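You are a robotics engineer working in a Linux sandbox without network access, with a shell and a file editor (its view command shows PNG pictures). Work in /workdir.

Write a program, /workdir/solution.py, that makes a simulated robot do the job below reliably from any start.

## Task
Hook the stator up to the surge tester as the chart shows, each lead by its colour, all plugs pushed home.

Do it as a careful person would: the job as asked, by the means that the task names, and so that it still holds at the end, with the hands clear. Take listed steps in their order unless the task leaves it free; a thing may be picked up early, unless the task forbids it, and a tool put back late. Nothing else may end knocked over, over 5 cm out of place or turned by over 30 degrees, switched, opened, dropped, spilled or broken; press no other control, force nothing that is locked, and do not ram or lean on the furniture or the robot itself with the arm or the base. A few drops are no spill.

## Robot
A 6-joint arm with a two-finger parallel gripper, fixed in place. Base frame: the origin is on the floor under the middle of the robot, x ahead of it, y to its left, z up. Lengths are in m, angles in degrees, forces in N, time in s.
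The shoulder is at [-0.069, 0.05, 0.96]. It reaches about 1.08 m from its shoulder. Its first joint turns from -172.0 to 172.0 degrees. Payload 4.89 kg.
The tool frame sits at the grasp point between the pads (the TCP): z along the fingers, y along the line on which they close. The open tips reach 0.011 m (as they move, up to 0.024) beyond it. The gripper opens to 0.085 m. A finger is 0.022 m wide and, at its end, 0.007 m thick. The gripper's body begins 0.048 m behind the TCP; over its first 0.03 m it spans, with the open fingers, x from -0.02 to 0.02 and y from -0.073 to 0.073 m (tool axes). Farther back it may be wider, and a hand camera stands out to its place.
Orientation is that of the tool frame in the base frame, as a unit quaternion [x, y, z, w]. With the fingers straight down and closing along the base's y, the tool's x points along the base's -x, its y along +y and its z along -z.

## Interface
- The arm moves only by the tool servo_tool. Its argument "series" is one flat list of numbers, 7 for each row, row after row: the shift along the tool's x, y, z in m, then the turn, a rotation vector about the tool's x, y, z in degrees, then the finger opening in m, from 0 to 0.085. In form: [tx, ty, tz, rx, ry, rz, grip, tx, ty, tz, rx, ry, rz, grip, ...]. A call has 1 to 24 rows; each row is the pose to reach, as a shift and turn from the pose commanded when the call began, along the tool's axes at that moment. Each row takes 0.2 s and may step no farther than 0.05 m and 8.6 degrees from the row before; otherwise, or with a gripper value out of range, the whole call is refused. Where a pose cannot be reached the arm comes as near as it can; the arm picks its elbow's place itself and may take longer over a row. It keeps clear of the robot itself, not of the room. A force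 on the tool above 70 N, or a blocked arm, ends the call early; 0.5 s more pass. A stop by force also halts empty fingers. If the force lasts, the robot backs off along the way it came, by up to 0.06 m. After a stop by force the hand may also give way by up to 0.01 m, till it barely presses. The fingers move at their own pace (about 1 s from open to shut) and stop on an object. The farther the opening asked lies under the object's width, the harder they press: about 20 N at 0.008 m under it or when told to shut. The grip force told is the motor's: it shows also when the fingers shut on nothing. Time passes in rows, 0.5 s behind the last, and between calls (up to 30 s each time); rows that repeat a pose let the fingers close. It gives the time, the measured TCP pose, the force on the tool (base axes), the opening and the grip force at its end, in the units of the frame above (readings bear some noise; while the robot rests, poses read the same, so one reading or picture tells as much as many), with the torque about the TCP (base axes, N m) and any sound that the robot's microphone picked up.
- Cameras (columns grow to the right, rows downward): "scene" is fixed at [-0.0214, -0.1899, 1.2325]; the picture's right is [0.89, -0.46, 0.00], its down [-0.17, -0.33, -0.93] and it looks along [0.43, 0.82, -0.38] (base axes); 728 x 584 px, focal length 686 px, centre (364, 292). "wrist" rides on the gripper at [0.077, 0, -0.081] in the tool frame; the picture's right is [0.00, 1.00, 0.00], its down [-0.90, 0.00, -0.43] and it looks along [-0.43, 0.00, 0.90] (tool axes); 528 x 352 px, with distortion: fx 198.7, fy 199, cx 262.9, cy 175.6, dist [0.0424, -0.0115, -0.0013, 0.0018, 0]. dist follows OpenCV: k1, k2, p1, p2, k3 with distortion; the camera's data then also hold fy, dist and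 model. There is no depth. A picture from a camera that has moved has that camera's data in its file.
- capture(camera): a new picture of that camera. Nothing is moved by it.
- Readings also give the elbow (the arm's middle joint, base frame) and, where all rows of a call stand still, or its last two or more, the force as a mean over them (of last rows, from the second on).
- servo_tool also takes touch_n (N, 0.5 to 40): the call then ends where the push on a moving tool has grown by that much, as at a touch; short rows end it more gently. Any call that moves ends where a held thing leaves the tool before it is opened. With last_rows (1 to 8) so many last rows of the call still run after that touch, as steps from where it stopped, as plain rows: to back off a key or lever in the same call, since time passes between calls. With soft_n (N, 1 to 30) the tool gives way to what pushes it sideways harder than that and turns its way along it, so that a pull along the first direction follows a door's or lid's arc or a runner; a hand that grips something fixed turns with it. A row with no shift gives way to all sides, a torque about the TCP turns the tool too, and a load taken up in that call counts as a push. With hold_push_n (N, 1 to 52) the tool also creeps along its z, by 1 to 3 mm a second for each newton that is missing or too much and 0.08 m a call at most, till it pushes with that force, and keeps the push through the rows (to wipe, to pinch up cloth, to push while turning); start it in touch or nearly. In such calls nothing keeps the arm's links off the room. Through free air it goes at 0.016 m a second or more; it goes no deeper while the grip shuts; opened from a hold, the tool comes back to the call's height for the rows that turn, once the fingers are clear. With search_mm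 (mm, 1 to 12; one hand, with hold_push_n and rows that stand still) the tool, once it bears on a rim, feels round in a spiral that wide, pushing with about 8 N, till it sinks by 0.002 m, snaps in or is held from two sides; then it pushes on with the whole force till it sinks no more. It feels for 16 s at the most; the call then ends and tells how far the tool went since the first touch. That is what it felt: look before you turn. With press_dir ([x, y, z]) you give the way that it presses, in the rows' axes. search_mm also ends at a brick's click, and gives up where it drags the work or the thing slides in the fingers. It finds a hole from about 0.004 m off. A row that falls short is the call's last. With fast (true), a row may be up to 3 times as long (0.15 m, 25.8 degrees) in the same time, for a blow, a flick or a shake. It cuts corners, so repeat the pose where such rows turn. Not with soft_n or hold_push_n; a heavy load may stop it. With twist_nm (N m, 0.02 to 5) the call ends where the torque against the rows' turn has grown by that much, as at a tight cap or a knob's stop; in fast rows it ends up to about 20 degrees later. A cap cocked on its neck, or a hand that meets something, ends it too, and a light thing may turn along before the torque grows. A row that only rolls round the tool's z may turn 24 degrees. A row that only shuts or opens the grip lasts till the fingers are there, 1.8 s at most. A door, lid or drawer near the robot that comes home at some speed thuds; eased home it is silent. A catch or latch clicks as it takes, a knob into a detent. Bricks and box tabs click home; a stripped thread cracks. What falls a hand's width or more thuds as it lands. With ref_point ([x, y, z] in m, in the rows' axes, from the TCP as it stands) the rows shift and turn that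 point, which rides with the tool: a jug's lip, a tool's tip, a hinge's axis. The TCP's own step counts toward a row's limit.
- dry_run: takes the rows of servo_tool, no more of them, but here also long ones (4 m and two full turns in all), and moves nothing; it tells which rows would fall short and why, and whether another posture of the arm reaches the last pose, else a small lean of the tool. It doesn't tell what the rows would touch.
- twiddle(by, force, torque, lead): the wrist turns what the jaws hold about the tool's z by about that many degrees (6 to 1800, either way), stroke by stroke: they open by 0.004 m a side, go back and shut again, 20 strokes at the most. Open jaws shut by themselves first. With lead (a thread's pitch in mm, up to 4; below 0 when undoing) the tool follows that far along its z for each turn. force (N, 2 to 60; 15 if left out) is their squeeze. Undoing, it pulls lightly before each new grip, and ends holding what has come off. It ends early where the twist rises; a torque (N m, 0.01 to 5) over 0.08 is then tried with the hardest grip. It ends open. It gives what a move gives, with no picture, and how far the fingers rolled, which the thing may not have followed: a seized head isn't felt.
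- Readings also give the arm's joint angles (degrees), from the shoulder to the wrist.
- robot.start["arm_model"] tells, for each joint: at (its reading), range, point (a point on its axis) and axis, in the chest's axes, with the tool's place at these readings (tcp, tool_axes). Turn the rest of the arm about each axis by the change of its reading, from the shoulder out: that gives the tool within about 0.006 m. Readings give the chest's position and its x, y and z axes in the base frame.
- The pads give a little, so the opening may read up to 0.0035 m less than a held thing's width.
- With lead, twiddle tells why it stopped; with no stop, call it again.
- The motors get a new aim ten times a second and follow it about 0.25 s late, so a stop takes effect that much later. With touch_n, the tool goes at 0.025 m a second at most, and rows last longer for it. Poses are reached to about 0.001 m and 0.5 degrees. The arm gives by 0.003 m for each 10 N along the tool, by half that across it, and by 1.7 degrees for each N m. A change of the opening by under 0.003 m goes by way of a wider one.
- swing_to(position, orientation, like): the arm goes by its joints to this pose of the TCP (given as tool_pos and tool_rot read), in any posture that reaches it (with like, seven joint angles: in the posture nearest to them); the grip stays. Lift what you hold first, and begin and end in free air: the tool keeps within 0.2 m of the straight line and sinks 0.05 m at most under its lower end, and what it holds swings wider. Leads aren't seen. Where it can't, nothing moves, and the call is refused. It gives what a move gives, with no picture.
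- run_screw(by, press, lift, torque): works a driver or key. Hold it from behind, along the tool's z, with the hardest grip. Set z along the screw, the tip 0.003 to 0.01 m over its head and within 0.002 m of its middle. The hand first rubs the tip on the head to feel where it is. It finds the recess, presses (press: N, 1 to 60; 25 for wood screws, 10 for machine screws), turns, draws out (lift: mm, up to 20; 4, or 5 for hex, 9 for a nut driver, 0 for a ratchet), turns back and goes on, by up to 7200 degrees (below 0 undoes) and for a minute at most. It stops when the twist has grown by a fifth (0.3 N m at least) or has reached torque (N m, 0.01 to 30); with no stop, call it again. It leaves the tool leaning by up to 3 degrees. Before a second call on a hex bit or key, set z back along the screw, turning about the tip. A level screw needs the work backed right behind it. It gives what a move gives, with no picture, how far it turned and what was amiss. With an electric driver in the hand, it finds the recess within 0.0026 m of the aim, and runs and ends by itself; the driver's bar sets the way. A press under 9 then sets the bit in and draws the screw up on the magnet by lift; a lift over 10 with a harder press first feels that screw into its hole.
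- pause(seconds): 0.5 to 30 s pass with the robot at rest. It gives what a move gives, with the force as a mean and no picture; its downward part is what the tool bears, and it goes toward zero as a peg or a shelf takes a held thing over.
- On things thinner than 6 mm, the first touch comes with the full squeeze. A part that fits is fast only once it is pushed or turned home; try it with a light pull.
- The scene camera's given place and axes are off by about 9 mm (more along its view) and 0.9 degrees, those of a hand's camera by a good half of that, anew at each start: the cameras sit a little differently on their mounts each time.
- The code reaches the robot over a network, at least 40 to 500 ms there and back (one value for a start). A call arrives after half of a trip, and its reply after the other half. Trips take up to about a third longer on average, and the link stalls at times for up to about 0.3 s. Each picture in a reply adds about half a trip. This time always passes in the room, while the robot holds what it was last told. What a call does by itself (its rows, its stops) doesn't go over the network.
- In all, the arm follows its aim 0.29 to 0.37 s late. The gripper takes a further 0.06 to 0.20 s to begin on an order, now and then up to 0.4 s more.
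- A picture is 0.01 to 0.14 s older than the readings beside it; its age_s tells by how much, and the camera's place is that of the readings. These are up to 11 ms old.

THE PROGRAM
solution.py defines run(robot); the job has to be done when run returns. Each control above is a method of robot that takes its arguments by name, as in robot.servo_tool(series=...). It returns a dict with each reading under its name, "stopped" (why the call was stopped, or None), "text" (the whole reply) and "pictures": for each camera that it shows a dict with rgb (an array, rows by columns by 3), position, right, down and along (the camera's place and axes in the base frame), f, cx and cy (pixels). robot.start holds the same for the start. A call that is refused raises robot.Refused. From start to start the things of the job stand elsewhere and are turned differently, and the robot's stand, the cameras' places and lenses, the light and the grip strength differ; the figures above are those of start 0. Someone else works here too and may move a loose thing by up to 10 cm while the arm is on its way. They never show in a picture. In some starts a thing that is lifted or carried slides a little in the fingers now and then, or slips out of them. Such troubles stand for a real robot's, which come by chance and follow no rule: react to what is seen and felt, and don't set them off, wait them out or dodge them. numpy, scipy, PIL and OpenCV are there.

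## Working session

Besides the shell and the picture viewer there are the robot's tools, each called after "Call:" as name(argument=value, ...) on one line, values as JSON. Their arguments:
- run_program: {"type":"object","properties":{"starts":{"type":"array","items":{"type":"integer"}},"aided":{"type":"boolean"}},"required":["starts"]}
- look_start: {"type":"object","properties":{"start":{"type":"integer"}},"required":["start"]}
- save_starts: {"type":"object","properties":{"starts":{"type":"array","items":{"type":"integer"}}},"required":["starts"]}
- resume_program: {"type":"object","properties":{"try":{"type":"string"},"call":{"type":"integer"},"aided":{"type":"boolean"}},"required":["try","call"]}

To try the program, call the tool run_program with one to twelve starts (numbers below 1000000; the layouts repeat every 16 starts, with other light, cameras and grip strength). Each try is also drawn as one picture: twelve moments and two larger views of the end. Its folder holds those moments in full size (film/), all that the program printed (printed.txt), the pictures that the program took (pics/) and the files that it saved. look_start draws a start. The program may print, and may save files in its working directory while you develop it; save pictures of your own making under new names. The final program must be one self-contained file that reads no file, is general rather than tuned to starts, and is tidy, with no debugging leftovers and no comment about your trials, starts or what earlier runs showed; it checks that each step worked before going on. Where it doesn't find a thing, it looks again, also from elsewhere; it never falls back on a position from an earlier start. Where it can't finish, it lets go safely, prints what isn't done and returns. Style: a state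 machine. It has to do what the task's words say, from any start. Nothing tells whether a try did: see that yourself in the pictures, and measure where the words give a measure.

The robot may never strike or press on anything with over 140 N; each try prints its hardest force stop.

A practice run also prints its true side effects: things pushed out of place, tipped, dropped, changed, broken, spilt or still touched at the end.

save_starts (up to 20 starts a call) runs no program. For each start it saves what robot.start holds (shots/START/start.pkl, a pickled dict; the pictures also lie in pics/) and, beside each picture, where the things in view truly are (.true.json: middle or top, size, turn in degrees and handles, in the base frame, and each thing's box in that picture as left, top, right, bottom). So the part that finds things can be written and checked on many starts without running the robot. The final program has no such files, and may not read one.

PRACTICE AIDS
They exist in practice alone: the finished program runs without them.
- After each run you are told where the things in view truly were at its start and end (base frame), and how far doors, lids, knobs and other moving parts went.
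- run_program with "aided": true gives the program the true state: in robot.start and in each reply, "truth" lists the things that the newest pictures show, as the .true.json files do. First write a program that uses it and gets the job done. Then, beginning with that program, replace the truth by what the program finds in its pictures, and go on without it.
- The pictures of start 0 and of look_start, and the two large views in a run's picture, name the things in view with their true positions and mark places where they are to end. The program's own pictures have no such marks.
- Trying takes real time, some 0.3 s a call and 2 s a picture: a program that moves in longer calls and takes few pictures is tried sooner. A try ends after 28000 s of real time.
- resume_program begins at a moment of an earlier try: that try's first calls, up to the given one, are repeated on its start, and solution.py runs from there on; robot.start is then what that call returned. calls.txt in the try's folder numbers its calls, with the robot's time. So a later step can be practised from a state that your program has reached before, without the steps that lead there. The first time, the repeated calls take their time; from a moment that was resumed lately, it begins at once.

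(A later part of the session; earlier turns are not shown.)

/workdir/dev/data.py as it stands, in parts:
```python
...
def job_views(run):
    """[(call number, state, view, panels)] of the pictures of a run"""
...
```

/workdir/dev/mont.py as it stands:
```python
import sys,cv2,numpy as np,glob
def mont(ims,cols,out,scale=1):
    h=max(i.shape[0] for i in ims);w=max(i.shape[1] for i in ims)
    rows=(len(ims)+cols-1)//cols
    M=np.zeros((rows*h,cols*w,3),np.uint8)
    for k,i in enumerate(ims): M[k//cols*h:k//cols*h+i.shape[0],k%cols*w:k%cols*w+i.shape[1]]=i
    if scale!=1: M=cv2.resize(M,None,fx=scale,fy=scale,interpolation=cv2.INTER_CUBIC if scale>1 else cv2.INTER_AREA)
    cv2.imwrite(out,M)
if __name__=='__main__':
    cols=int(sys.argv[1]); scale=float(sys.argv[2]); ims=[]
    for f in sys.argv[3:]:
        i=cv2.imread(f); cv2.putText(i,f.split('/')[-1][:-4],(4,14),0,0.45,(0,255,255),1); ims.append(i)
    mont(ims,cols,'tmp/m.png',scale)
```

```bash
cd /workdir && cat src/p3_leads.py
```

```text
# ---------------------------------------------------------------- leads and plugs in pictures

FULL_TINT = {"red": 0.4, "yellow": 0.28, "green": 0.16, "blue": 0.2}
REST_Z = BENCH_Z + BODY_RADIUS
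MAP_STEP = 0.001


def cylinder_points(back, front, back_radius, front_radius):
    """The two rims of a piece of a plug whose axis is x."""
    around = np.linspace(0, 2 * np.pi, 16, endpoint=False)
    return np.vstack([np.column_stack([np.full(16, x), radius * np.cos(around), radius * np.sin(around)])
                      for x, radius in ((back, back_radius), (front, front_radius))])


PLUG_BODY = cylinder_points(-BODY_HALF, BODY_HALF, 0.0062, 0.0062)
PLUG_BOOT = cylinder_points(-BODY_HALF - BOOT_LENGTH, -BODY_HALF, 0.003, 0.0043)
PLUG_PIN = cylinder_points(BODY_HALF, BODY_HALF + PIN_LENGTH, 0.0022, 0.0022)
PLUG_TAIL = cylinder_points(-0.04, -BODY_HALF - BOOT_LENGTH, 0.004, 0.003)


class Plug:
    """The middle of a plug's body, and the yaw and the upward pitch of its pin."""

    def __init__(self, colour, place, yaw, pitch=0.0):
        self.colour, self.place, self.yaw, self.pitch = colour, np.array(place, float), yaw, pitch
        self.axis = np.cos(pitch) * heading(yaw) + np.sin(pitch) * UP
        self.cable = None

    def carry(self, points):
        side = left_of(self.yaw)
        return points @ np.array([self.axis, side, np.cross(self.axis, side)]) + self.place

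    def along(self, distance):
        return self.place + distance * self.axis


def inside_outline(pixels, corners):
    """How many pixels deep each pixel lies in the convex hull of some corners."""
    hull = corners[cv2.convexHull(corners.astype(np.float32), returnPoints=False)[:, 0]]
    edges = np.roll(hull, -1, 0) - hull
    normals = np.column_stack([-edges[:, 1], edges[:, 0]]) / np.maximum(np.hypot(*edges.T), 1e-9)[:, None]
    return (pixels @ normals.T - np.sum(hull * normals, 1)).min(1)


class LeadView:
    """A view with, for each colour, the share of each pixel that a lead of that colour covers."""

    def __init__(self, view, panels, hand_margin=2):
        self.view = view
        self.boxes = np.zeros(view.rgb.shape[:2], np.uint8)
        for panel in panels:
            for corners in panel.outlines():
                pixels = view.project(corners[(corners - view.place) @ view.axes[:, 2] > 0.01])
                if len(pixels):
                    cv2.fillConvexPoly(self.boxes, cv2.convexHull(np.round(pixels).astype(np.int32)), 1)
        self.boxes = cv2.dilate(self.boxes, disc(1)) > 0
        self.hand = view.hand_mask(hand_margin)
        self.open = ~(self.boxes | self.hand)
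        rgb = cv2.GaussianBlur(view.rgb, (0, 0), 0.6)
        ground = self._bench_colour(rgb)
        hue, strength = tint(rgb, ground)
        self.bare = cv2.medianBlur((strength < 0.035).astype(np.uint8), 3).astype(np.float32)
        bright_enough = np.clip((rgb.max(2) - 12) / 12, 0, 1)
        self.cover = {}
        for colour, (middle, spread) in HUES.items():
            off = np.abs((hue - middle + 180) % 360 - 180)
            share = np.clip((strength - 0.02) / (FULL_TINT[colour] - 0.02), 0, 1)
            self.cover[colour] = (share * np.clip((spread + 5 - off) / 10, 0, 1) * bright_enough).astype(np.float32)
        self.cover["black"] = self._black_cover(rgb, ground, strength * np.cos(rad(hue - 15)))

    def _black_cover(self, rgb, ground, warmth):
        """Black is what is darker than the bench around it, and neither a coloured lead nor the fringe of one."""
        coloured = cv2.dilate((np.max(list(self.cover.values()), 0) > 0.45).astype(np.uint8), disc(1)) > 0
        red, blue = rgb[..., 0], rgb[..., 2]
        undecided = np.indices(blue.shape).sum(0) % 2 * 255
        reach = int(0.026 * self.view.focal[0] / max(self.view.place[2] - BENCH_Z, 0.1))
        local = cv2.medianBlur(np.where(self.open & ~coloured, blue, undecided).astype(np.uint8), 2 * reach + 1)
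        darkness = 1 - blue / np.maximum(local, 1) + 3 * np.clip(warmth, -0.1, 0.06)
        fringe = np.clip((red / np.maximum(local * ground[0] / ground[2], 1) - 0.85) / 0.15, 0, 1)
        return (np.clip((darkness - 0.1) / 0.5, 0, 1) * (1 - fringe) * ~coloured).astype(np.float32)

    def _bench_colour(self, rgb):
        """The commonest colour among the open pixels that look steeply down."""
        rows, columns = np.nonzero(self.open[::4, ::4])
        rays = self.view.rays(np.column_stack([columns, rows]) * 4)
        steep = np.argsort(rays[:, 2] / np.linalg.norm(rays, axis=1))[:len(rays) * 2 // 3]
        colours = rgb[rows[steep] * 4, columns[steep] * 4]
        bluish = colours[:, 2] > 0.93 * colours[:, 1]
        strength = tint(colours, np.median(colours[bluish] if bluish.any() else colours, 0))[1]
        return np.median(colours[strength <= np.median(strength)], 0)

    def others(self, colour):
        return np.max([cover for name, cover in self.cover.items() if name != colour], 0)


class BenchMap:
    """The leads on the bench around a place, seen from above; each spot from the view that sees it most steeply."""

    def __init__(self, lead_views, middle, half_size):
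        count = int(half_size / MAP_STEP)
        self.views = lead_views
        self.corner = at_height(middle, BENCH_Z + 0.005) - (count * MAP_STEP, count * MAP_STEP, 0)
        cells = np.indices((2 * count + 1,) * 2).transpose(1, 2, 0) * MAP_STEP
        grid = self.corner + np.dstack([cells, np.zeros(cells.shape[:2])])
        steepest = np.full(grid.shape[:2], 0.45)
        self.bare = np.zeros(grid.shape[:2], np.float32)
        self.cover = {colour: np.zeros(grid.shape[:2], np.float32) for colour in COLOURS}
        for seen in lead_views:
            pixels = seen.view.project(grid).astype(np.float32)
            to_camera = seen.view.place - grid
            steepness = to_camera[..., 2] / np.linalg.norm(to_camera, axis=2)
            better = (cv2.remap(seen.open.astype(np.float32), pixels, None, cv2.INTER_LINEAR) > 0.99) & (
                steepness > steepest)
            steepest[better] = steepness[better]
            for layer, image in [(self.bare, seen.bare)] + [(self.cover[name], seen.cover[name]) for name in COLOURS]:
                layer[better] = cv2.remap(image, pixels, None, cv2.INTER_LINEAR)[better]
        self.grid, self.unseen = grid, (steepest == 0.45).astype(np.float32)

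    def cut_off(self, beyond):
        """Forget the cells that are not on the bench."""
        self.unseen[beyond] = 1.0
        for layer in (self.bare, *self.cover.values()):
            layer[beyond] = 0.0

    def clutter(self, plugs):
        """Points under the things on the bench that are too bulky to be leads."""
        other = ((self.bare < 0.5) & (self.unseen < 0.5)).astype(np.uint8)
        for plug in plugs:
            cells = np.round((np.vstack([plug.along(BODY_HALF), plug.cable]) - self.corner)[:, 1::-1] / MAP_STEP)
            cv2.polylines(other, [cells.astype(np.int32)], False, 0, 18)
        return self.grid[::4, ::4][cv2.morphologyEx(other, cv2.MORPH_OPEN, disc(11))[::4, ::4] > 0]

    def read(self, layer, points):
        cells = np.moveaxis((points[..., :2] - self.corner[:2]) / MAP_STEP, -1, 0)
        return ndimage.map_coordinates(layer, cells.reshape(2, -1), order=1).reshape(cells.shape[1:])

    def others(self, colour):
        return np.max([cover for name, cover in self.cover.items() if name != colour], 0)

    def front_edge(self, front, yaw):
        """The bench's front edge, as its inward direction and how far along that it lies; None if it does not show."""
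        aside, best = np.arange(-0.4, 0.4, 0.004)[:, None], (0.3, None)
        outs = np.arange(0.1, 0.4, 0.001)
        for inward in yaw + rad(np.arange(-25, 25.1, 0.5)):
            lines = front - outs[:, None, None] * heading(inward) + aside * left_of(inward)
            seen = 1 - self.read(self.unseen, lines)
            bare = np.sum(self.read(self.bare, lines) * seen, 1) / np.maximum(seen.sum(1), 1)
            drop = (bare[:-4] - bare[4:]) * (seen.mean(1)[4:] > 0.3)
            if drop.max() > best[0]:
                best = drop.max(), (heading(inward), front @ heading(inward) - outs[np.argmax(drop) + 2])
        return best[1]

    def plugs(self, colour):
        """The plugs of this colour that lie in view, each with its cable, the most convincing first."""
        plugs = []
        for score, guess in self._candidates(colour)[:8]:
            if len(self.cable(guess, 0.06)) < 8:
                continue
            for seen in sorted(self.views, key=lambda seen: np.linalg.norm(seen.view.place - guess.place))[:2]:
                plug, agreement = fit_lying_plug([seen], guess)
                if score + agreement > 1.8 and np.linalg.norm(plug.place - guess.place) < 0.012:
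                    plug.cable = self.cable(plug, LEAD_LENGTH - 0.02)
                    plugs.append((score + agreement + 0.002 * len(plug.cable), plug))
                    break
        return [plug for _, plug in sorted(plugs, key=lambda entry: -entry[0])]

    def _candidates(self, colour):
        """Where a body-sized patch of this colour ends a thin line, as (score, plug), the best first."""
        cover = self.cover[colour]
        filled = np.maximum(cover, 0.6 * self.others(colour))
        thick, wide = (cv2.filter2D(cover, -1, disc(radius) / disc(radius).sum()) for radius in (5, 14))
        contrast = thick - 0.3 * wide
        peaks = np.argwhere((contrast == cv2.dilate(contrast, disc(9))) & (thick > 0.55) & (wide < 0.85))
        peaks = peaks[np.argsort(-contrast[tuple(peaks.T)])[:60]]
        yaws = rad(np.arange(0, 360, 7.5))
        axes = np.array([[heading(yaw), left_of(yaw)] for yaw in yaws])
        shifts = np.array([(along, aside) for along in np.arange(-12, 13, 2) for aside in (-2, 0, 2)]) * 0.001
        zones = [(filled, 1.0, range(-12, 13, 3), (-4, 0, 4)), (cover, -1.0, range(-14, 15, 4), (-12, 12)),
                 (cover, -0.5, (20, 24, 30, 36), (-5, 0, 5)), (filled, 0.5, (-18, -22, -26, -30, -34), (0,)),
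                 (cover, -0.3, (-22, -26), (-7, 7))]
        found = []
        for peak in peaks:
            places = self.corner + np.r_[peak * MAP_STEP, 0] + shifts @ axes
            score = 0.0
            for layer, weight, alongs, asides in zones:
                zone = np.array([(along, aside) for along in alongs for aside in asides]) * 0.001 @ axes
                score = score + weight * self.read(layer, places[:, :, None] + zone[:, None]).mean(2)
            turned, shifted = np.unravel_index(np.argmax(score), score.shape)
            plug = Plug(colour, at_height(places[turned, shifted], REST_Z), yaws[turned])
            found.append((score[turned, shifted], plug))
        plugs = []
        for score, plug in sorted(found, key=lambda entry: -entry[0]):
            if score > 0.8 and all(np.linalg.norm(plug.place - other.place) > 0.02 for _, other in plugs):
                plugs.append((score, plug))
        return plugs

    def cable(self, plug, length):
        """Points 5 mm apart along a plug's cable, from its boot on, as far as it can be followed."""
        cover = self.cover[plug.colour]
        worth = np.maximum(cover, 0.3 * self.others(plug.colour)) - 0.3
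        bends = rad(np.array([0, -6, 6, -14, 14, -24, 24]))
        paths = plug.along(-BODY_HALF - BOOT_LENGTH)[None, None]
        yaws, scores = np.array([plug.yaw + np.pi]), np.zeros(1)
        best, best_score = paths[0], 0.0
        for _ in range(int(length / 0.005)):
            yaws = (yaws[:, None] + bends).ravel()
            parents = np.repeat(np.arange(len(paths)), len(bends))
            ends = paths[parents, -1] + 0.005 * np.column_stack([np.cos(yaws), np.sin(yaws), 0 * yaws])
            scores = scores[parents] + self.read(worth, ends) - 0.8 * np.tile(bends, len(paths)) ** 2
            order = np.argsort(-scores)
            kinds = np.round(np.column_stack([ends[order, :2] / 0.003, yaws[order] / rad(12)]))
            keep = order[np.sort(np.unique(kinds, axis=0, return_index=True)[1])[:60]]
            paths = np.concatenate([paths[parents[keep]], ends[keep, None]], 1)
            yaws, scores = yaws[keep], scores[keep]
            if scores[0] > best_score:
                best, best_score = paths[0], scores[0]
            elif scores[0] < best_score - 1.5:
                break
        return best


class Outline:
    """The edge of a plug as one view shows it."""

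    def __init__(self, seen, plug):
        self.seen, self.view = seen, seen.view
        if plug.colour == "black":
            grey = cv2.GaussianBlur(self.view.rgb.mean(2), (0, 0), 0.6)
            column, row = np.clip(self.view.project(plug.place), 0, self.view.size - 1).astype(int)
            around = grey[max(row - 30, 0):row + 30, max(column - 20, 0):column + 20]
            self.image = -grey / (0.6 * np.percentile(around, 85))
        else:
            self.image = seen.cover[plug.colour]

    def _read(self, image, pixels, outside=0.0):
        return ndimage.map_coordinates(image, np.moveaxis(pixels, -1, 0)[::-1], float, 1, cval=outside)

    def rim(self, plug):
        """Points of the plug, in its own frame, that make its outline here, and the outward direction at each."""
        pieces = (PLUG_BODY, PLUG_BOOT, PLUG_PIN, PLUG_TAIL)
        corners = [self.view.project(plug.carry(piece)) for piece in pieces]
        points, normals = [], []
        for index in (0, 1):
            order = cv2.convexHull(corners[index].astype(np.float32), returnPoints=False)[:, 0]
            for start, end in zip(order, np.roll(order, -1)):
                edge = corners[index][end] - corners[index][start]
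                count = int(np.hypot(*edge) / 1.5) + 1
                shares = (np.arange(count)[:, None] + 0.5) / count
                points.append(pieces[index][start] * (1 - shares) + pieces[index][end] * shares)
                normals.append(np.tile((edge[1], -edge[0], index), (count, 1)))
        points, normals = np.vstack(points), np.vstack(normals)
        owners, normals = normals[:, 2], normals[:, :2] / np.maximum(np.hypot(*normals.T[:2]), 1e-9)[:, None]
        pixels = self.view.project(plug.carry(points))
        shown = self._read(self.seen.hand, pixels + 1.5 * normals, 1.0) < 0.3
        for index, hull in enumerate(corners):
            shown &= (owners == index) | (inside_outline(pixels, hull) < (-0.5 if index < 2 else 0.3))
        return points[shown], normals[shown]

    def slopes(self, plug, points, normals, offsets):
        """How steeply the plug's colour falls off outward, at some offsets from each outline point."""
        pixels = self.view.project(plug.carry(points))[:, None] + normals[:, None] * offsets[:, None]
        step = 0.75 * normals[:, None]
        return self._read(self.image, pixels - step) - self._read(self.image, pixels + step)

    def edges(self, plug, reach):
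        """The outline points whose edge is found within `reach` pixels: points, normals, edge pixels and weights."""
        points, normals = self.rim(plug)
        offsets = np.arange(-reach, reach + 0.01, 0.25)
        slopes = self.slopes(plug, points, normals, offsets)
        best = np.argmax(slopes * (1 - 0.4 * (offsets / reach) ** 2), 1)[:, None]
        peak = np.take_along_axis(slopes, best, 1)
        near = np.maximum(slopes - 0.6 * peak, 0) * (np.abs(offsets - offsets[best]) <= 1.5) + 1e-9
        pixels = self.view.project(plug.carry(points)) + normals * (near @ offsets / near.sum(1))[:, None]
        return points, normals, pixels, np.clip((peak[:, 0] - 0.04) / 0.12, 0, 1)

    def agreement(self, plug):
        """The share of the outline that has an edge on it."""
        points, normals = self.rim(plug)
        if len(points) < 8:
            return 0.0
        slopes = self.slopes(plug, points, normals, np.arange(-3.5, 3.6, 0.5))
        on_it = slopes[:, 5:10].max(1)
        return float(np.mean((on_it > 0.07) & (on_it > 0.75 * slopes.max(1))))


def fit_plug(lead_views, make, spread, starts=()):
    """Fit a plug's outline. `make` builds the plug from some changes, which may be about as large as `spread`.

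    Returns the plug and its agreement with the worst view. `starts` are other changes worth beginning with.
    """
    outlines = [Outline(seen, make(0 * spread)) for seen in lead_views]
    rims = [outline.rim(make(0 * spread)) for outline in outlines]

    def promise(change):
        slopes = [outline.slopes(make(change), *rim, np.array([-0.5, 0.5])) for outline, rim in zip(outlines, rims)]
        return np.sum(np.clip(np.vstack(slopes), 0, 0.25)) * (1 - 0.01 * np.linalg.norm(change / spread))

    change = max([0 * spread, *starts], key=promise) / spread
    for reach in (3.5, 2.5, 2.0):
        found = [outline.edges(make(change * spread), reach) for outline in outlines]

        def residuals(values):
            plug = make(values * spread)
            misses = [weights * np.sum((outline.view.project(plug.carry(points)) - pixels) * normals, 1) / 0.7
                      for outline, (points, normals, pixels, weights) in zip(outlines, found)]
            return np.concatenate(misses + [values])

        change = least_squares(residuals, change, loss="soft_l1", max_nfev=12).x
    plug = make(change * spread)
    return plug, min(outline.agreement(plug) for outline in outlines)


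def fit_lying_plug(lead_views, guess):
    """The pose of a plug on the bench, and how well it agrees with the views. One view cannot tell its height."""
    def make(change):
        place = at_height(guess.carry(change[:3]), REST_Z + change[2])
        return Plug(guess.colour, place, guess.yaw + change[3], change[4])

    spread = np.array([0.01, 0.01, 0.001, 0.3, 0.03] if len(lead_views) > 1 else [0.01, 0.01, 1e-5, 0.3, 1e-4])
    return fit_plug(lead_views, make, spread, [np.array([along, 0, 0, 0, 0]) for along in np.arange(-4, 5) * 0.0015])


def fit_seated_plug(seen, home):
    """How far a plug stands out from its home, and how well that agrees with the view."""
    def make(change):
        return Plug(home.colour, home.carry(change), home.yaw)

    starts = [np.array([-out, 0, 0]) for out in np.arange(0, PIN_LENGTH, 0.001)]
    plug, agreement = fit_plug([seen], make, np.array([0.01, 0.001, 1e-5]), starts)
    return (home.place - plug.place) @ home.axis, agreement


class Hold:
    """Where a held plug sits in the hand."""

    def __init__(self, plug, pose):
        self.colour, self.place, self.axis = plug.colour, (plug.place - pose.place) @ pose.axes, plug.axis @ pose.axes

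    def plug(self, pose):
        axis = pose.axes @ self.axis
        return Plug(self.colour, pose.carry(self.place), np.arctan2(axis[1], axis[0]), np.arcsin(axis[2]))

    def pose_for(self, place, yaw, roll=0.0, tilt=None):
        """The hand's pose that has the plug at this place and yaw: level, unless the hand's tilt is given."""
        tilt = np.arctan2(self.axis[2], -self.axis[0]) if tilt is None else tilt
        pose = Pose(place, yaw - np.arcsin(self.axis[1]), tilt, roll)
        return pose.shifted(-pose.axes @ self.place)

    def refit(self, seen):
        """The hold as this view shows it, and how well it agrees."""
        pose = Pose.from_axes(seen.view.tool[1], seen.view.tool[0])
        old = self.plug(pose)

        def make(change):
            return Plug(self.colour, old.carry(change[:3]), old.yaw + change[3], old.pitch + change[4])

        starts = [np.array([0, 0, rise, 0, pitch])
                  for rise in np.arange(-9, 6) * 0.001 for pitch in rad(np.arange(-24, 25, 3))]
        plug, agreement = fit_plug([seen], make, np.array([0.0015, 0.001, 0.0015, 0.02, 0.1]), starts)
        return Hold(plug, pose), agreement
```

```bash
cd /workdir && ls runs | tail -30; cat dev/tr.sh; cat dev/top.py; cat dev/insp.py; cat dev/log.py; cat dev/hooks.py; cat dev/offl.py
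```

```text
020_start53
020_start54
020_start55
020_start56
020_start63
021_start49
021_start50
021_start57
021_start58
021_start59
021_start60
021_start61
021_start62
022_start64
022_start67
022_start68
022_start69
022_start71
022_start72
023_start71
024_start81
024_start82
024_start85
024_start86
024_start90
024_start91
024_start92
024_start93
024_start94
024_start95
#!/bin/bash
# tr.sh run first_call last_call
awk -v a=${2:-0} -v b=${3:-9999} '/^[0-9]/{n=$1} n>=a && n<=b' runs/$1/trace.txt | grep -v "capture" | sed "s/'//g; s/, /,/g" | cut -c1-${4:-210}
import sys; sys.path.insert(0,'/workdir/dev')
from data import *
def top(views,P,half=(0.3,0.46),step=0.001,z=0.745):
    front=at_height(np.mean([p.pose[:3] for p in P],0),z); a=P[0].pose[:3]-P[1].pose[:3]; yaw=np.arctan2(-a[0],a[1])
    if np.cos(yaw-P[0].yaw)<0: yaw+=np.pi
    u,v=np.meshgrid(np.arange(0.12,-half[0],-step),np.arange(half[1],-half[1],-step),indexing='ij')
    grid=front+u[...,None]*heading(yaw)+v[...,None]*left_of(yaw)
    im=np.zeros(grid.shape,np.float32); best=np.zeros(grid.shape[:2])
    for w in views:
        s=LeadView(w,P); t=w.place-grid; st=t[...,2]/np.linalg.norm(t,axis=2)
        st=st*(0.1+0.9*(w.sample(s.open.astype(np.float32),grid)>0.99))*(w.sample(np.ones(w.rgb.shape[:2],np.float32),grid)>0.99)
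        b=st>best; best[b]=st[b]; im[b]=w.sample(w.rgb,grid)[b]
    im=np.clip(im*130/np.median(im[best>0.4]),0,255).astype(np.uint8)[...,::-1].copy()
    def px(p): return np.round(np.stack([(half[1]-(p-front)@left_of(yaw))/step,(0.12-(p-front)@heading(yaw))/step],-1)).astype(np.int32)
    for p in P:
        c=np.array([p.point(r)+d*heading(p.yaw) for r,d in((-.11,0),(.11,0),(.11,.17),(-.11,.17))]); cv2.polylines(im,[px(c)],True,(255,0,255),1)
        for i,l in enumerate(LABELS[P.index(p)]): cv2.putText(im,l[:2],tuple(map(int,px(p.socket(i))+(-8,-6))),0,0.4,(0,255,255),1)
    cv2.arrowedLine(im,tuple(map(int,px(front-0.22*heading(yaw)))),tuple(map(int,px(front-0.22*heading(yaw)-0.06*front/np.linalg.norm(front[:2])*(1,1,0)))),(255,255,255),2)
    return im,px
if __name__=='__main__':
    ims=[]
    for a in sys.argv[1:]:
        run,k=(a.split(':')+['0'])[:2]; V=[v for v in job_views('/workdir/runs/'+run) if v[1]=='scan']; k=int(k)%(len(V)//3); V=V[3*k:3*k+3]
        im,_=top([v[2] for v in V],V[0][3]); cv2.putText(im,a+' @%d'%V[0][0],(4,14),0,0.5,(0,255,255),1); ims.append(im)
    mont(ims,min(2,len(ims)),'/workdir/tmp/m.png')
from data import *
def views_at(run,ns):
    return [v for v in job_views('/workdir/runs/'+run) if v[0] in ns]
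if __name__=='__main__':
    ims=[]
    for a in sys.argv[1:]:
        run,lo,hi=a.split(':')
        for n,st,v,P in views_at(run,range(int(lo),int(hi)+1)):
            s=LeadView(v,P); im=np.clip(v.rgb*130/np.median(v.rgb[s.open]),0,255)[...,::-1].astype(np.uint8).copy()
            im[cv2.morphologyEx(s.open.astype(np.uint8),cv2.MORPH_GRADIENT,disc(1))>0]=(255,0,255)
            cv2.putText(im,f'{run} {n} {st}',(4,14),0,0.5,(0,255,255),1); ims.append(im)
    mont(ims,min(3,len(ims)),'/workdir/tmp/m.png')


# ======== development logging
def _fmt(x):
    if isinstance(x, Plug): return f'{x.colour}@{np.round(x.place,4).tolist()} y{np.degrees(x.yaw):.1f} p{np.degrees(x.pitch):.1f}' + (f' c{len(x.cable)}' if x.cable is not None else '')
    if isinstance(x, Hold): return f'hold{np.round(x.place*1000,1).tolist()} y{np.degrees(np.arcsin(x.axis[1])):.1f} t{np.degrees(np.arctan2(x.axis[2],-x.axis[0])):.1f}'
    if isinstance(x, Pose): return f'P{np.round(x.place,4).tolist()} y{np.degrees(x.yaw):.0f} t{np.degrees(x.tilt):.0f}'
    if isinstance(x, Pinch): return f'pinch {_fmt(x.pose)} w{x.opening*1000:.0f} cr{x.crowding:.2f}'
    if isinstance(x, (list, tuple)): return '[' + ', '.join(map(_fmt, x)) + ']'
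    if isinstance(x, (np.ndarray, float)): return str(np.round(x, 4).tolist())
    return getattr(x, '__name__', None) or str(x)
_R = [None]; _STATES = []
def _wrap(owner, name, after=None):
    f = owner[name] if isinstance(owner, dict) else getattr(owner, name, None)
    if f is None: return
    def g(*a, **k):
        r = f(*a, **k)
        if _R[0]: _R[0].note(name, '->', _fmt(after(a, r) if after else r))
        return r
    g.__name__ = name
    owner.__setitem__(name, g) if isinstance(owner, dict) else setattr(owner, name, g)
for _n in ('touch_down', 'loose_plugs', 'haul'): _wrap(Job, _n)
_wrap(Job, 'replace_plug', lambda a, r: a[1])
for _n in ('grasp', 'hook', 'cable_pinch', 'free_spot', 'way_round', 'roll_at', 'peel'): _wrap(Planner, _n)
_wrap(globals(), 'fit_seated_plug', lambda a, r: (a[1].colour,) + r)
_wrap(Job, 'press', lambda a, r: (r, a[0].hold, Hold(a[0].socket.plug(), a[0].arm.pose)))
_wrap(Hold, 'refit', lambda a, r: (a[0],) + r)
_wrap(Panel, 'is_in_place')
_wrap(globals(), 'fit_lying_plug', None) if 0 else 0
_wrap(Panel, 'fit', lambda a, r: (a[0].name, len(a[1]), r, a[0].pose))
def _state(name):
    f = getattr(Job, name)
    def g(self):
        _R[0].keep('job', dict(plug=self.plug and (self.plug.colour, self.plug.place, self.plug.yaw), socket=self.socket and self.socket.label, hold=self.hold and (self.hold.place.copy(), self.hold.axis.copy()), state=name, mount=self.arm.mount, offset=self.arm.offset, poses=[p.pose for p in self.panels], seated=[s.label for s in self.seated]))
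        _R[0].note('=====', name, self.socket.label if self.socket else '', self.socket.colour if self.socket else '', f'cpu{_tm.process_time():.0f}')
        _STATES.append(name + (':' + self.socket.label if name in ('push_home',) else ''))
        return f(self)
    g.__name__ = name
    setattr(Job, name, g)
import inspect as _ins, re as _re
for _n in 'find_bench look_around find_panels measure_panels read_chart scan choose inspect draw_out grasp tow fetch free_lead peel carry sight_socket postpone release aim push_home put_down lost start_over give_back back_off reseat check finish'.split():
    if hasattr(Job, _n): _state(_n)
def run(robot):
    _R[0] = _Rec(robot); job = _JOB(_R[0])
    try: job.run()
    finally:
        usual = 'find_bench find_panels measure_panels read_chart choose grasp carry aim finish push_home sight_socket release'.split()
        from collections import Counter
        print(len(job.seated), 'seated;', dict(Counter(s for s in _STATES if s.split(':')[0] not in usual)), 'pushes', sum(s.startswith('push') for s in _STATES), 'last', _STATES[-1])
_JOB = Job
_wrap(Job, 'judge', lambda a, r: (a[1].label, a[2]))
_wrap(BenchMap, 'front_edge'); _wrap(BenchMap, 'clutter', lambda a, r: len(r))
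_CAP = [2500]
_choose = Job.choose
def choose(self):
    return _choose(self) if self.arm.reply['time_s'] < _CAP[0] else self.finish
Job.choose = choose


# ======== development hooks
import pickle as _pk, time as _tm
class _Rec:
    def __init__(s, robot):
        s._r = robot; s.start = robot.start; s.Refused = robot.Refused; s.n = 0
        s.f = open('trace.txt', 'w'); s.p = open('calls.pkl', 'wb')
        _pk.dump((0, 'start', {}, {k: v for k, v in robot.start.items() if k != 'pictures'}), s.p)
    def note(s, *a):
        s.f.write('# ' + ' '.join(str(np.round(x, 4).tolist()) if isinstance(x, (np.ndarray, float)) else str(x) for x in a) + '\n'); s.f.flush()
    def keep(s, name, obj):
        _pk.dump((s.n, 'keep', name, obj), s.p); s.p.flush()
    def __getattr__(s, name):
        def call(**kw):
            d = getattr(s._r, name)(**kw); s.n += 1
            _pk.dump((s.n, name, kw, {k: v for k, v in d.items() if k != 'pictures'}), s.p); s.p.flush()
            if 'tool_pos' in d:
                o = {k: (np.round(v, 2).tolist() if k == 'press_dir' else v) for k, v in kw.items() if k != 'series'}
                known = ('text','truth','pictures','tool_pos','tool_rot','elbow','chest position','chest axes','time_s','joint angles','stops so far',"joints allow a turn about the tool's z of",'force','mean force','wrist_torque','grip_width','grip_force')
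                e = {k: str(v)[:(60 if k == 'stopped' else 200)] for k, v in d.items() if k not in known and v is not None and not k.startswith('stopped in')}
                s.f.write(f"{s.n} t{d['time_s']} r{len(kw.get('series', []))//7} {o or ''} p{d['tool_pos']} F{np.round(d.get('mean force', d['force']),1).tolist()} w{d['grip_width']} g{d['grip_force']} {e or ''}\n")
            else: s.f.write(f"{s.n} {name} {kw.get('camera','')}\n")
            s.f.flush()
            return d
        return call
import sys; sys.path.insert(0,'/workdir/dev')
from data import *
class FakeRobot:
    def __init__(s,start): s.start=pickle.load(open(f'/workdir/shots/{start}/start.pkl','rb'))
def job_at(run,k=0):
    st=int(run.split('start')[-1]); V=[v for v in job_views('/workdir/runs/'+run) if v[1]=='scan']; k%=len(V)//3; V=V[3*k:3*k+3]
    J=Job(FakeRobot(st))
    for p,q in zip(J.panels,V[0][3]): p.pose=q.pose
    views=iter([v[2] for v in V]); J.look_from=lambda *a:next(views); J.scan(); return J
```

```bash
cd /workdir && grep -n "=====" runs/024_start81/trace.txt | awk '{print $3":"$4}' | tr '\n' ' ' | fold -w 220; echo; dev/py - <<'E'
import sys; sys.path.insert(0,'dev')
from data import *
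for r in ('024_start81','024_start90'):
    V=[v for v in job_views('/workdir/runs/'+r) if v[1]=='scan']
    print(r,[v[0] for v in V[::3]])
E
```

```text
find_bench:cpu0 find_panels:cpu1 measure_panels:cpu2 scan:cpu3 free_lead:cpu5 peel:cpu6 find_panels:cpu6 scan:cpu8 free_lead:cpu11 scan:cpu11 free_lead:cpu13 peel:cpu13 find_panels:cpu14 scan:cpu16 free_lead:cpu18 peel:c
pu19 find_panels:cpu19 scan:cpu22 free_lead:cpu25 peel:cpu26 find_panels:cpu26 scan:cpu29 choose:cpu32 inspect:V grasp:V carry:V sight_socket:V aim:V push_home:V release:V choose:V inspect:FRAME tow:FRAME draw_out:FRAME 
inspect:FRAME grasp:FRAME put_down:FRAME inspect:FRAME grasp:FRAME carry:FRAME sight_socket:FRAME aim:FRAME push_home:FRAME release:FRAME choose:FRAME inspect:B grasp:B carry:B sight_socket:B aim:B push_home:B release:B 
choose:B inspect:U grasp:U inspect:U grasp:U carry:U sight_socket:U aim:U push_home:U release:U choose:U inspect:TH inspect:TH grasp:TH carry:TH sight_socket:TH aim:TH push_home:TH release:TH choose:TH inspect:SENSE gras
p:SENSE carry:SENSE give_back:SENSE put_down:SENSE find_panels:SENSE scan:SENSE free_lead:SENSE peel:SENSE find_panels:SENSE scan:SENSE free_lead:SENSE choose:SENSE inspect:C grasp:C carry:C sight_socket:C aim:C push_hom
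e:C back_off:C carry:C give_back:C put_down:C find_panels:C scan:C choose:C inspect:W draw_out:W inspect:W draw_out:W inspect:W inspect:W grasp:W carry:W sight_socket:W aim:W give_back:W put_down:W inspect:W grasp:W carr
y:W sight_socket:W aim:W push_home:W release:W choose:W inspect:SENSE grasp:SENSE carry:SENSE give_back:SENSE put_down:SENSE find_panels:SENSE scan:SENSE choose:SENSE inspect:SENSE grasp:SENSE carry:SENSE give_back:SENSE
 put_down:SENSE find_panels:SENSE scan:SENSE choose:SENSE inspect:C find_panels:C scan:C choose:C inspect:EARTH grasp:EARTH put_down:EARTH inspect:EARTH grasp:EARTH carry:EARTH sight_socket:EARTH aim:EARTH push_home:EART
H release:EARTH choose:EARTH inspect:SENSE grasp:SENSE carry:SENSE give_back:SENSE put_down:SENSE find_panels:SENSE scan:SENSE choose:SENSE inspect:C draw_out:C inspect:C draw_out:C inspect:C find_panels:C scan:C choose:
C inspect:SENSE grasp:SENSE carry:SENSE give_back:SENSE put_down:SENSE find_panels:SENSE scan:SENSE choose:SENSE inspect:C draw_out:C inspect:C inspect:C find_panels:C scan:C choose:C inspect:C postpone:C choose:C inspec
t:SENSE grasp:SENSE carry:SENSE give_back:SENSE put_down:SENSE find_panels:SENSE scan:SENSE choose:SENSE inspect:SENSE grasp:SENSE postpone:SENSE choose:SENSE inspect:A grasp:A carry:A sight_socket:A aim:A push_home:A re
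lease:A choose:A inspect:C draw_out:C inspect:C inspect:C find_panels:C scan:C free_lead:C peel:C find_panels:C scan:C choose:C inspect:C grasp:C carry:C sight_socket:C aim:C push_home:C release:C choose:C inspect:SENSE 
find_panels:SENSE scan:SENSE choose:SENSE check:SENSE scan:SENSE fetch:TH scan:TH fetch:TH scan:TH finish:TH 
024_start81 [20, 46, 64, 108, 141, 179, 417, 435, 477, 602, 631, 648, 725, 771, 800, 840, 875, 945, 982, 1027, 1041, 1062, 1085]
024_start90 [17, 58, 106, 150, 209, 315, 436, 484, 523]
```

```bash
cd /workdir && dev/py dev/top.py 024_start81:0 024_start81:1 024_start81:2 024_start81:3 024_start81:4 024_start81:5
```

```text
(no output)
```

View /workdir/tmp/m.png

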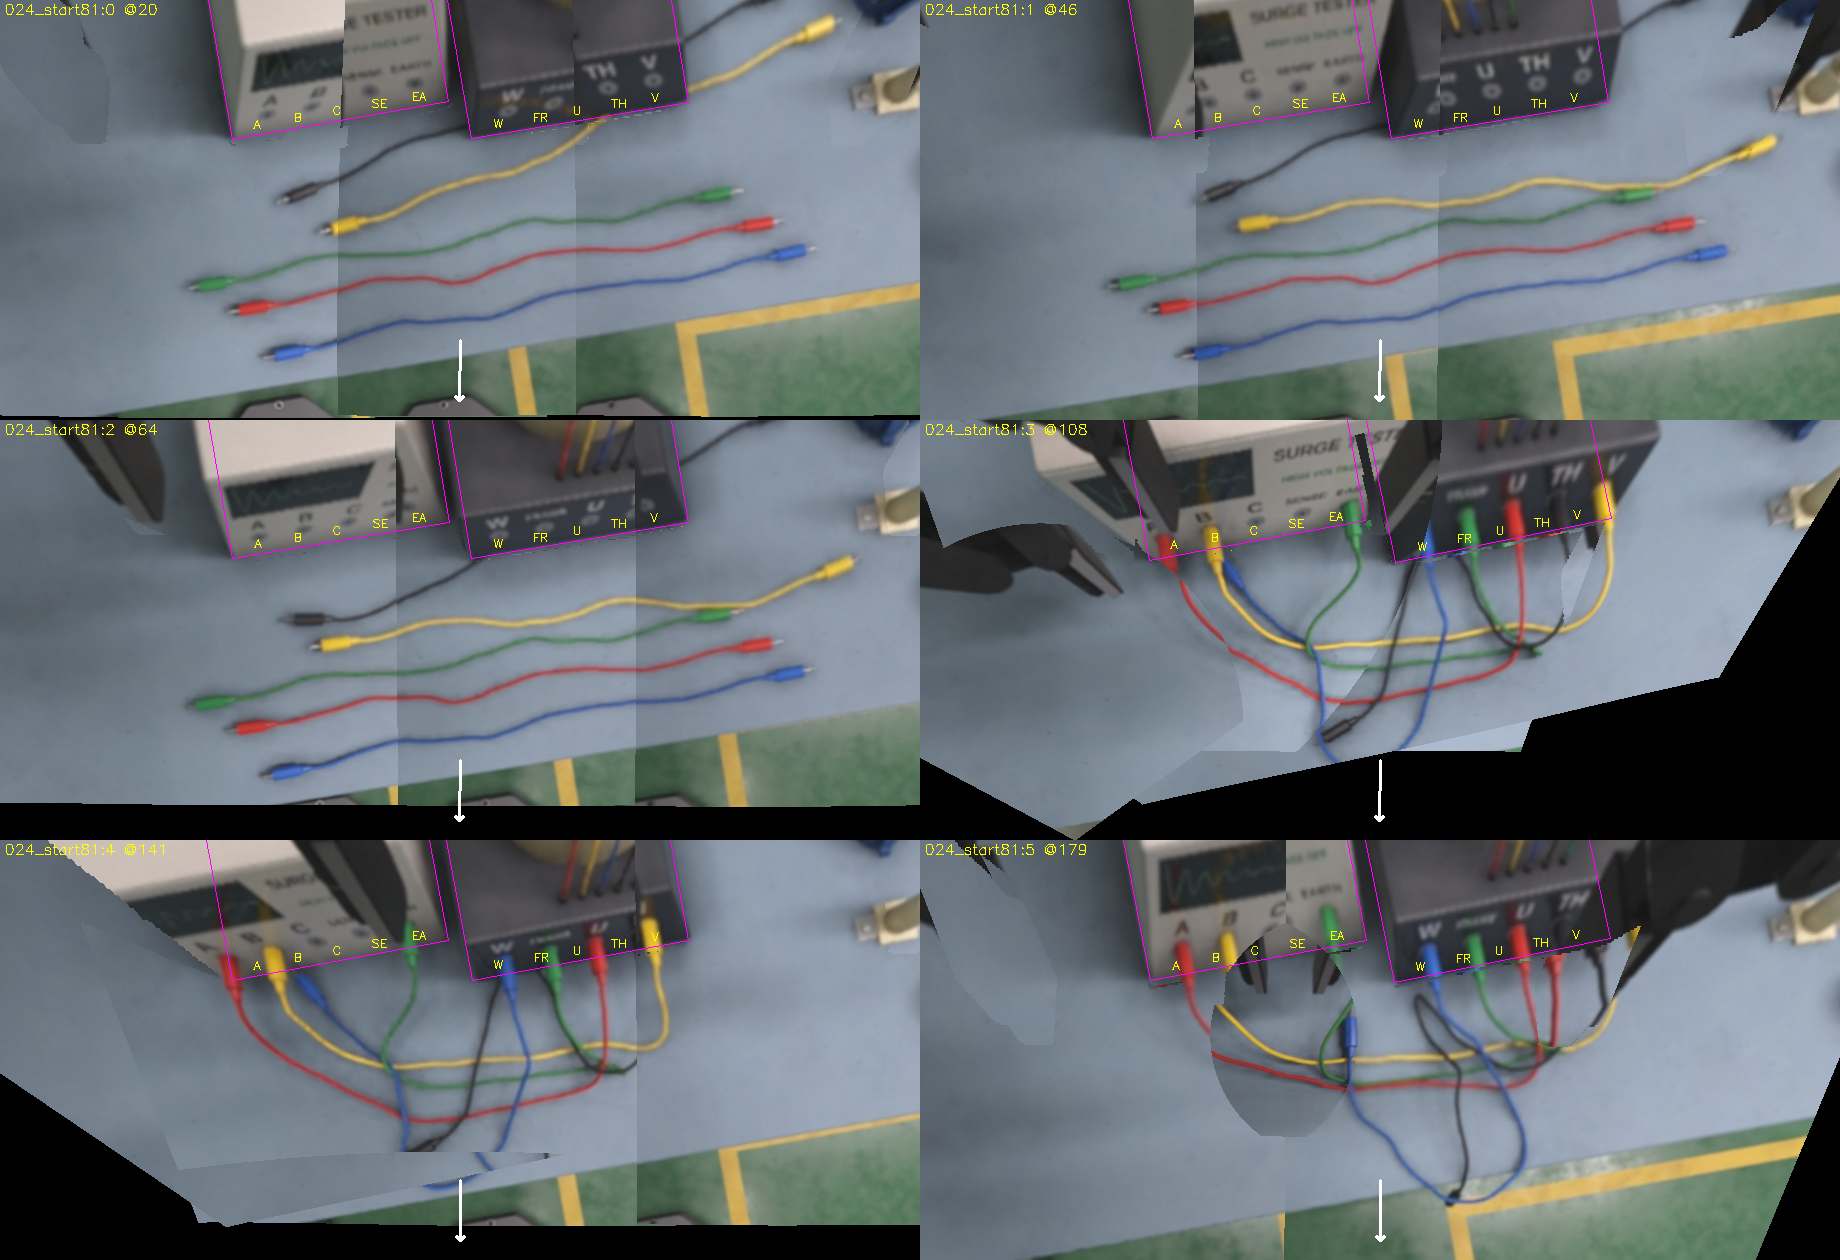

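```bash
cd /workdir && ls runs/024_start81 runs/024_start81/pics | head -150 | tr '\n' ' '; echo; cat dev/data.py; grep -c capture runs/024_start81/trace.txt; ls runs/024_start90/pics | wc -l
```

```text
runs/024_start81: calls.pkl calls.txt film film.png pics printed.txt solution.py trace.txt  runs/024_start81/pics: 000_scene.json 000_scene.png 000_wrist.json 000_wrist.png 003_wrist.json 003_wrist.png 006_wrist.json 006_wrist.png 009_wrist.json 009_wrist.png 012_wrist.json 012_wrist.png 017_wrist.json 017_wrist.png 019_wrist.json 019_wrist.png 022_wrist.json 022_wrist.png 025_wrist.json 025_wrist.png 027_wrist.json 027_wrist.png 030_wrist.json 030_wrist.png 058_wrist.json 058_wrist.png 061_wrist.json 061_wrist.png 064_wrist.json 064_wrist.png 066_wrist.json 066_wrist.png 084_wrist.json 084_wrist.png 086_wrist.json 086_wrist.png 089_wrist.json 089_wrist.png 1000_wrist.json 1000_wrist.png 1004_wrist.json 1004_wrist.png 1008_wrist.json 1008_wrist.png 1011_wrist.json 1011_wrist.png 1013_wrist.json 1013_wrist.png 1015_wrist.json 1015_wrist.png 1018_wrist.json 1018_wrist.png 1049_wrist.json 1049_wrist.png 1051_wrist.json 1051_wrist.png 1053_wrist.json 1053_wrist.png 1055_wrist.json 1055_wrist.png 1058_wrist.json 1058_wrist.png 1062_wrist.json 1062_wrist.png 1072_wrist.json 1072_wrist.png 1074_wrist.json 1074_wrist.png 1090_wrist.json 1090_wrist.png 1093_wrist.json 1093_wrist.png 1095_wrist.json 1095_wrist.png 1097_wrist.json 1097_wrist.png 1099_wrist.json 1099_wrist.png 1101_wrist.json 1101_wrist.png 1104_wrist.json 1104_wrist.png 1108_wrist.json 1108_wrist.png 1111_wrist.json 1111_wrist.png 1113_wrist.json 1113_wrist.png 1115_wrist.json 1115_wrist.png 1117_wrist.json 1117_wrist.png 1133_wrist.json 1133_wrist.png 1135_wrist.json 1135_wrist.png 1137_wrist.json 1137_wrist.png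 1139_wrist.json 1139_wrist.png 1156_wrist.json 1156_wrist.png 1158_wrist.json 1158_wrist.png 1160_wrist.json 1160_wrist.png 134_wrist.json 134_wrist.png 137_wrist.json 137_wrist.png 139_wrist.json 139_wrist.png 141_wrist.json 141_wrist.png 172_wrist.json 172_wrist.png 174_wrist.json 174_wrist.png 176_wrist.json 176_wrist.png 178_wrist.json 178_wrist.png 214_wrist.json 214_wrist.png 216_wrist.json 216_wrist.png 218_wrist.json 218_wrist.png 220_wrist.json 220_wrist.png 224_wrist.json 224_wrist.png 228_wrist.json 228_wrist.png 238_wrist.json 238_wrist.png 241_wrist.json 241_wrist.png 257_wrist.json 
import sys,os,glob,json,pickle,re
sys.path.insert(0,'/workdir/dev')
from mont import mont
_src=''.join(open(f).read() for f in sorted(glob.glob('/workdir/src/p*.py')))
exec(compile(_src,'src','exec'),globals())
np.set_printoptions(precision=4,suppress=True,linewidth=170)
def calls(run):
    out=[];f=open(f'{run}/calls.pkl','rb')
    while True:
        try: out.append(pickle.load(f))
        except EOFError: return out
def new_panels():
    return [Panel('tester',(1.0,0.6,0.17),25,0.17,0.125),Panel('stator',(0.35,1.0,0.2),45,0.19,0.075,(0.012,0.19,0.09,0.185))]
def load_view(run,n,mount,C):
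    p=json.load(open(f'{run}/pics/{n:03d}_wrist.json')); p['rgb']=cv2.imread(f'{run}/pics/{n:03d}_wrist.png')[...,::-1]
    d=[c[3] for c in C if c[0]<=n and c[1]!='keep' and 'tool_rot' in c[3]][-1]
    v=View(p,mount,opening=d['grip_width']); R=Rotation.from_quat(d['tool_rot']).as_matrix()
    v.tool=R,v.told_place-R@CAMERA_MOUNT; v.n=n
    return v
def survey(run):
    C=calls(run); mount,offset,poses,middle,yaw=[c[3] for c in C if c[1]=='keep' and c[2]=='cal'][-1][:5]
    P=new_panels()
    for p,q in zip(P,poses): p.pose=q
    ns=[int(os.path.basename(f)[:3]) for f in sorted(glob.glob(f'{run}/pics/*_wrist.png'))]
    return P,[load_view(run,n,mount,C) for n in ns],yaw,C
def true_plugs(start):
    out=[]
    for cam in ('scene','wrist'):
        for t in json.load(open(f'/workdir/shots/{start}/pics/000_{cam}.true.json'))['things']:
            if 'plug' in t['name'] and not any(np.allclose(t['centre'],o[1]) for o in out): out.append((t['name'].split()[0],np.array(t['centre'])))
    return out
SURVEYS=sorted(glob.glob('/workdir/runs/011_start*')+['/workdir/runs/009_start%d'%s for s in (17,20,24)],key=lambda r:int(r.split('start')[-1])%16)
def job_views(run):
    """[(call number, state, view, panels)] of the pictures of a run"""
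    C=calls(run); fs=sorted(f for f in glob.glob(f'{run}/pics/*_wrist.png') if not os.path.basename(f).startswith('000'))
    caps=[i for i,c in enumerate(C) if c[1]=='capture' and c[2].get('camera')=='wrist']; out=[]
    for i,f in zip(caps[-len(fs):],fs):
        J=[c[3] for c in C[:i] if c[1]=='keep' and c[2]=='job'][-1]; P=new_panels()
        for p,q in zip(P,J['poses']): p.pose=q
        p=json.load(open(f[:-4]+'.json')); p['rgb']=cv2.imread(f)[...,::-1]
        d=[c[3] for c in C[:i] if c[1]!='keep' and 'tool_rot' in c[3]][-1]
        v=View(p,J['mount'],opening=d['grip_width']); R=Rotation.from_quat(d['tool_rot']).as_matrix()
        v.tool=R,v.told_place-R@CAMERA_MOUNT; v.file=f; out.append((C[i][0],J['state'],v,P))
    return out
def tile(seen,plug,half=(45,30),z=5):
    v=seen.view; c=np.round(v.project(plug.place)).astype(int); r0,c0=max(c[1]-half[0],0),max(c[0]-half[1],0)
    sl=np.s_[r0:r0+2*half[0],c0:c0+2*half[1]]
    a=np.clip(v.rgb[sl][...,::-1]*150/np.percentile(v.rgb[sl],80),0,255).astype(np.uint8)
    b=np.repeat((seen.cover[plug.colour][sl]*255).astype(np.uint8)[...,None],3,2); b[seen.hand[sl]]=(80,0,0)
    out=[]
    for im in (a,b):
        im=cv2.resize(im,None,fx=z,fy=z,interpolation=cv2.INTER_NEAREST)
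        for piece in (PLUG_BODY,PLUG_BOOT,PLUG_PIN):
            px=(v.project(plug.carry(piece))-(c0,r0)+0.5)*z
            cv2.polylines(im,[cv2.convexHull(np.round(px).astype(np.int32))],True,(255,0,255),1)
        out.append(im)
    return np.vstack(out)
199
228
```

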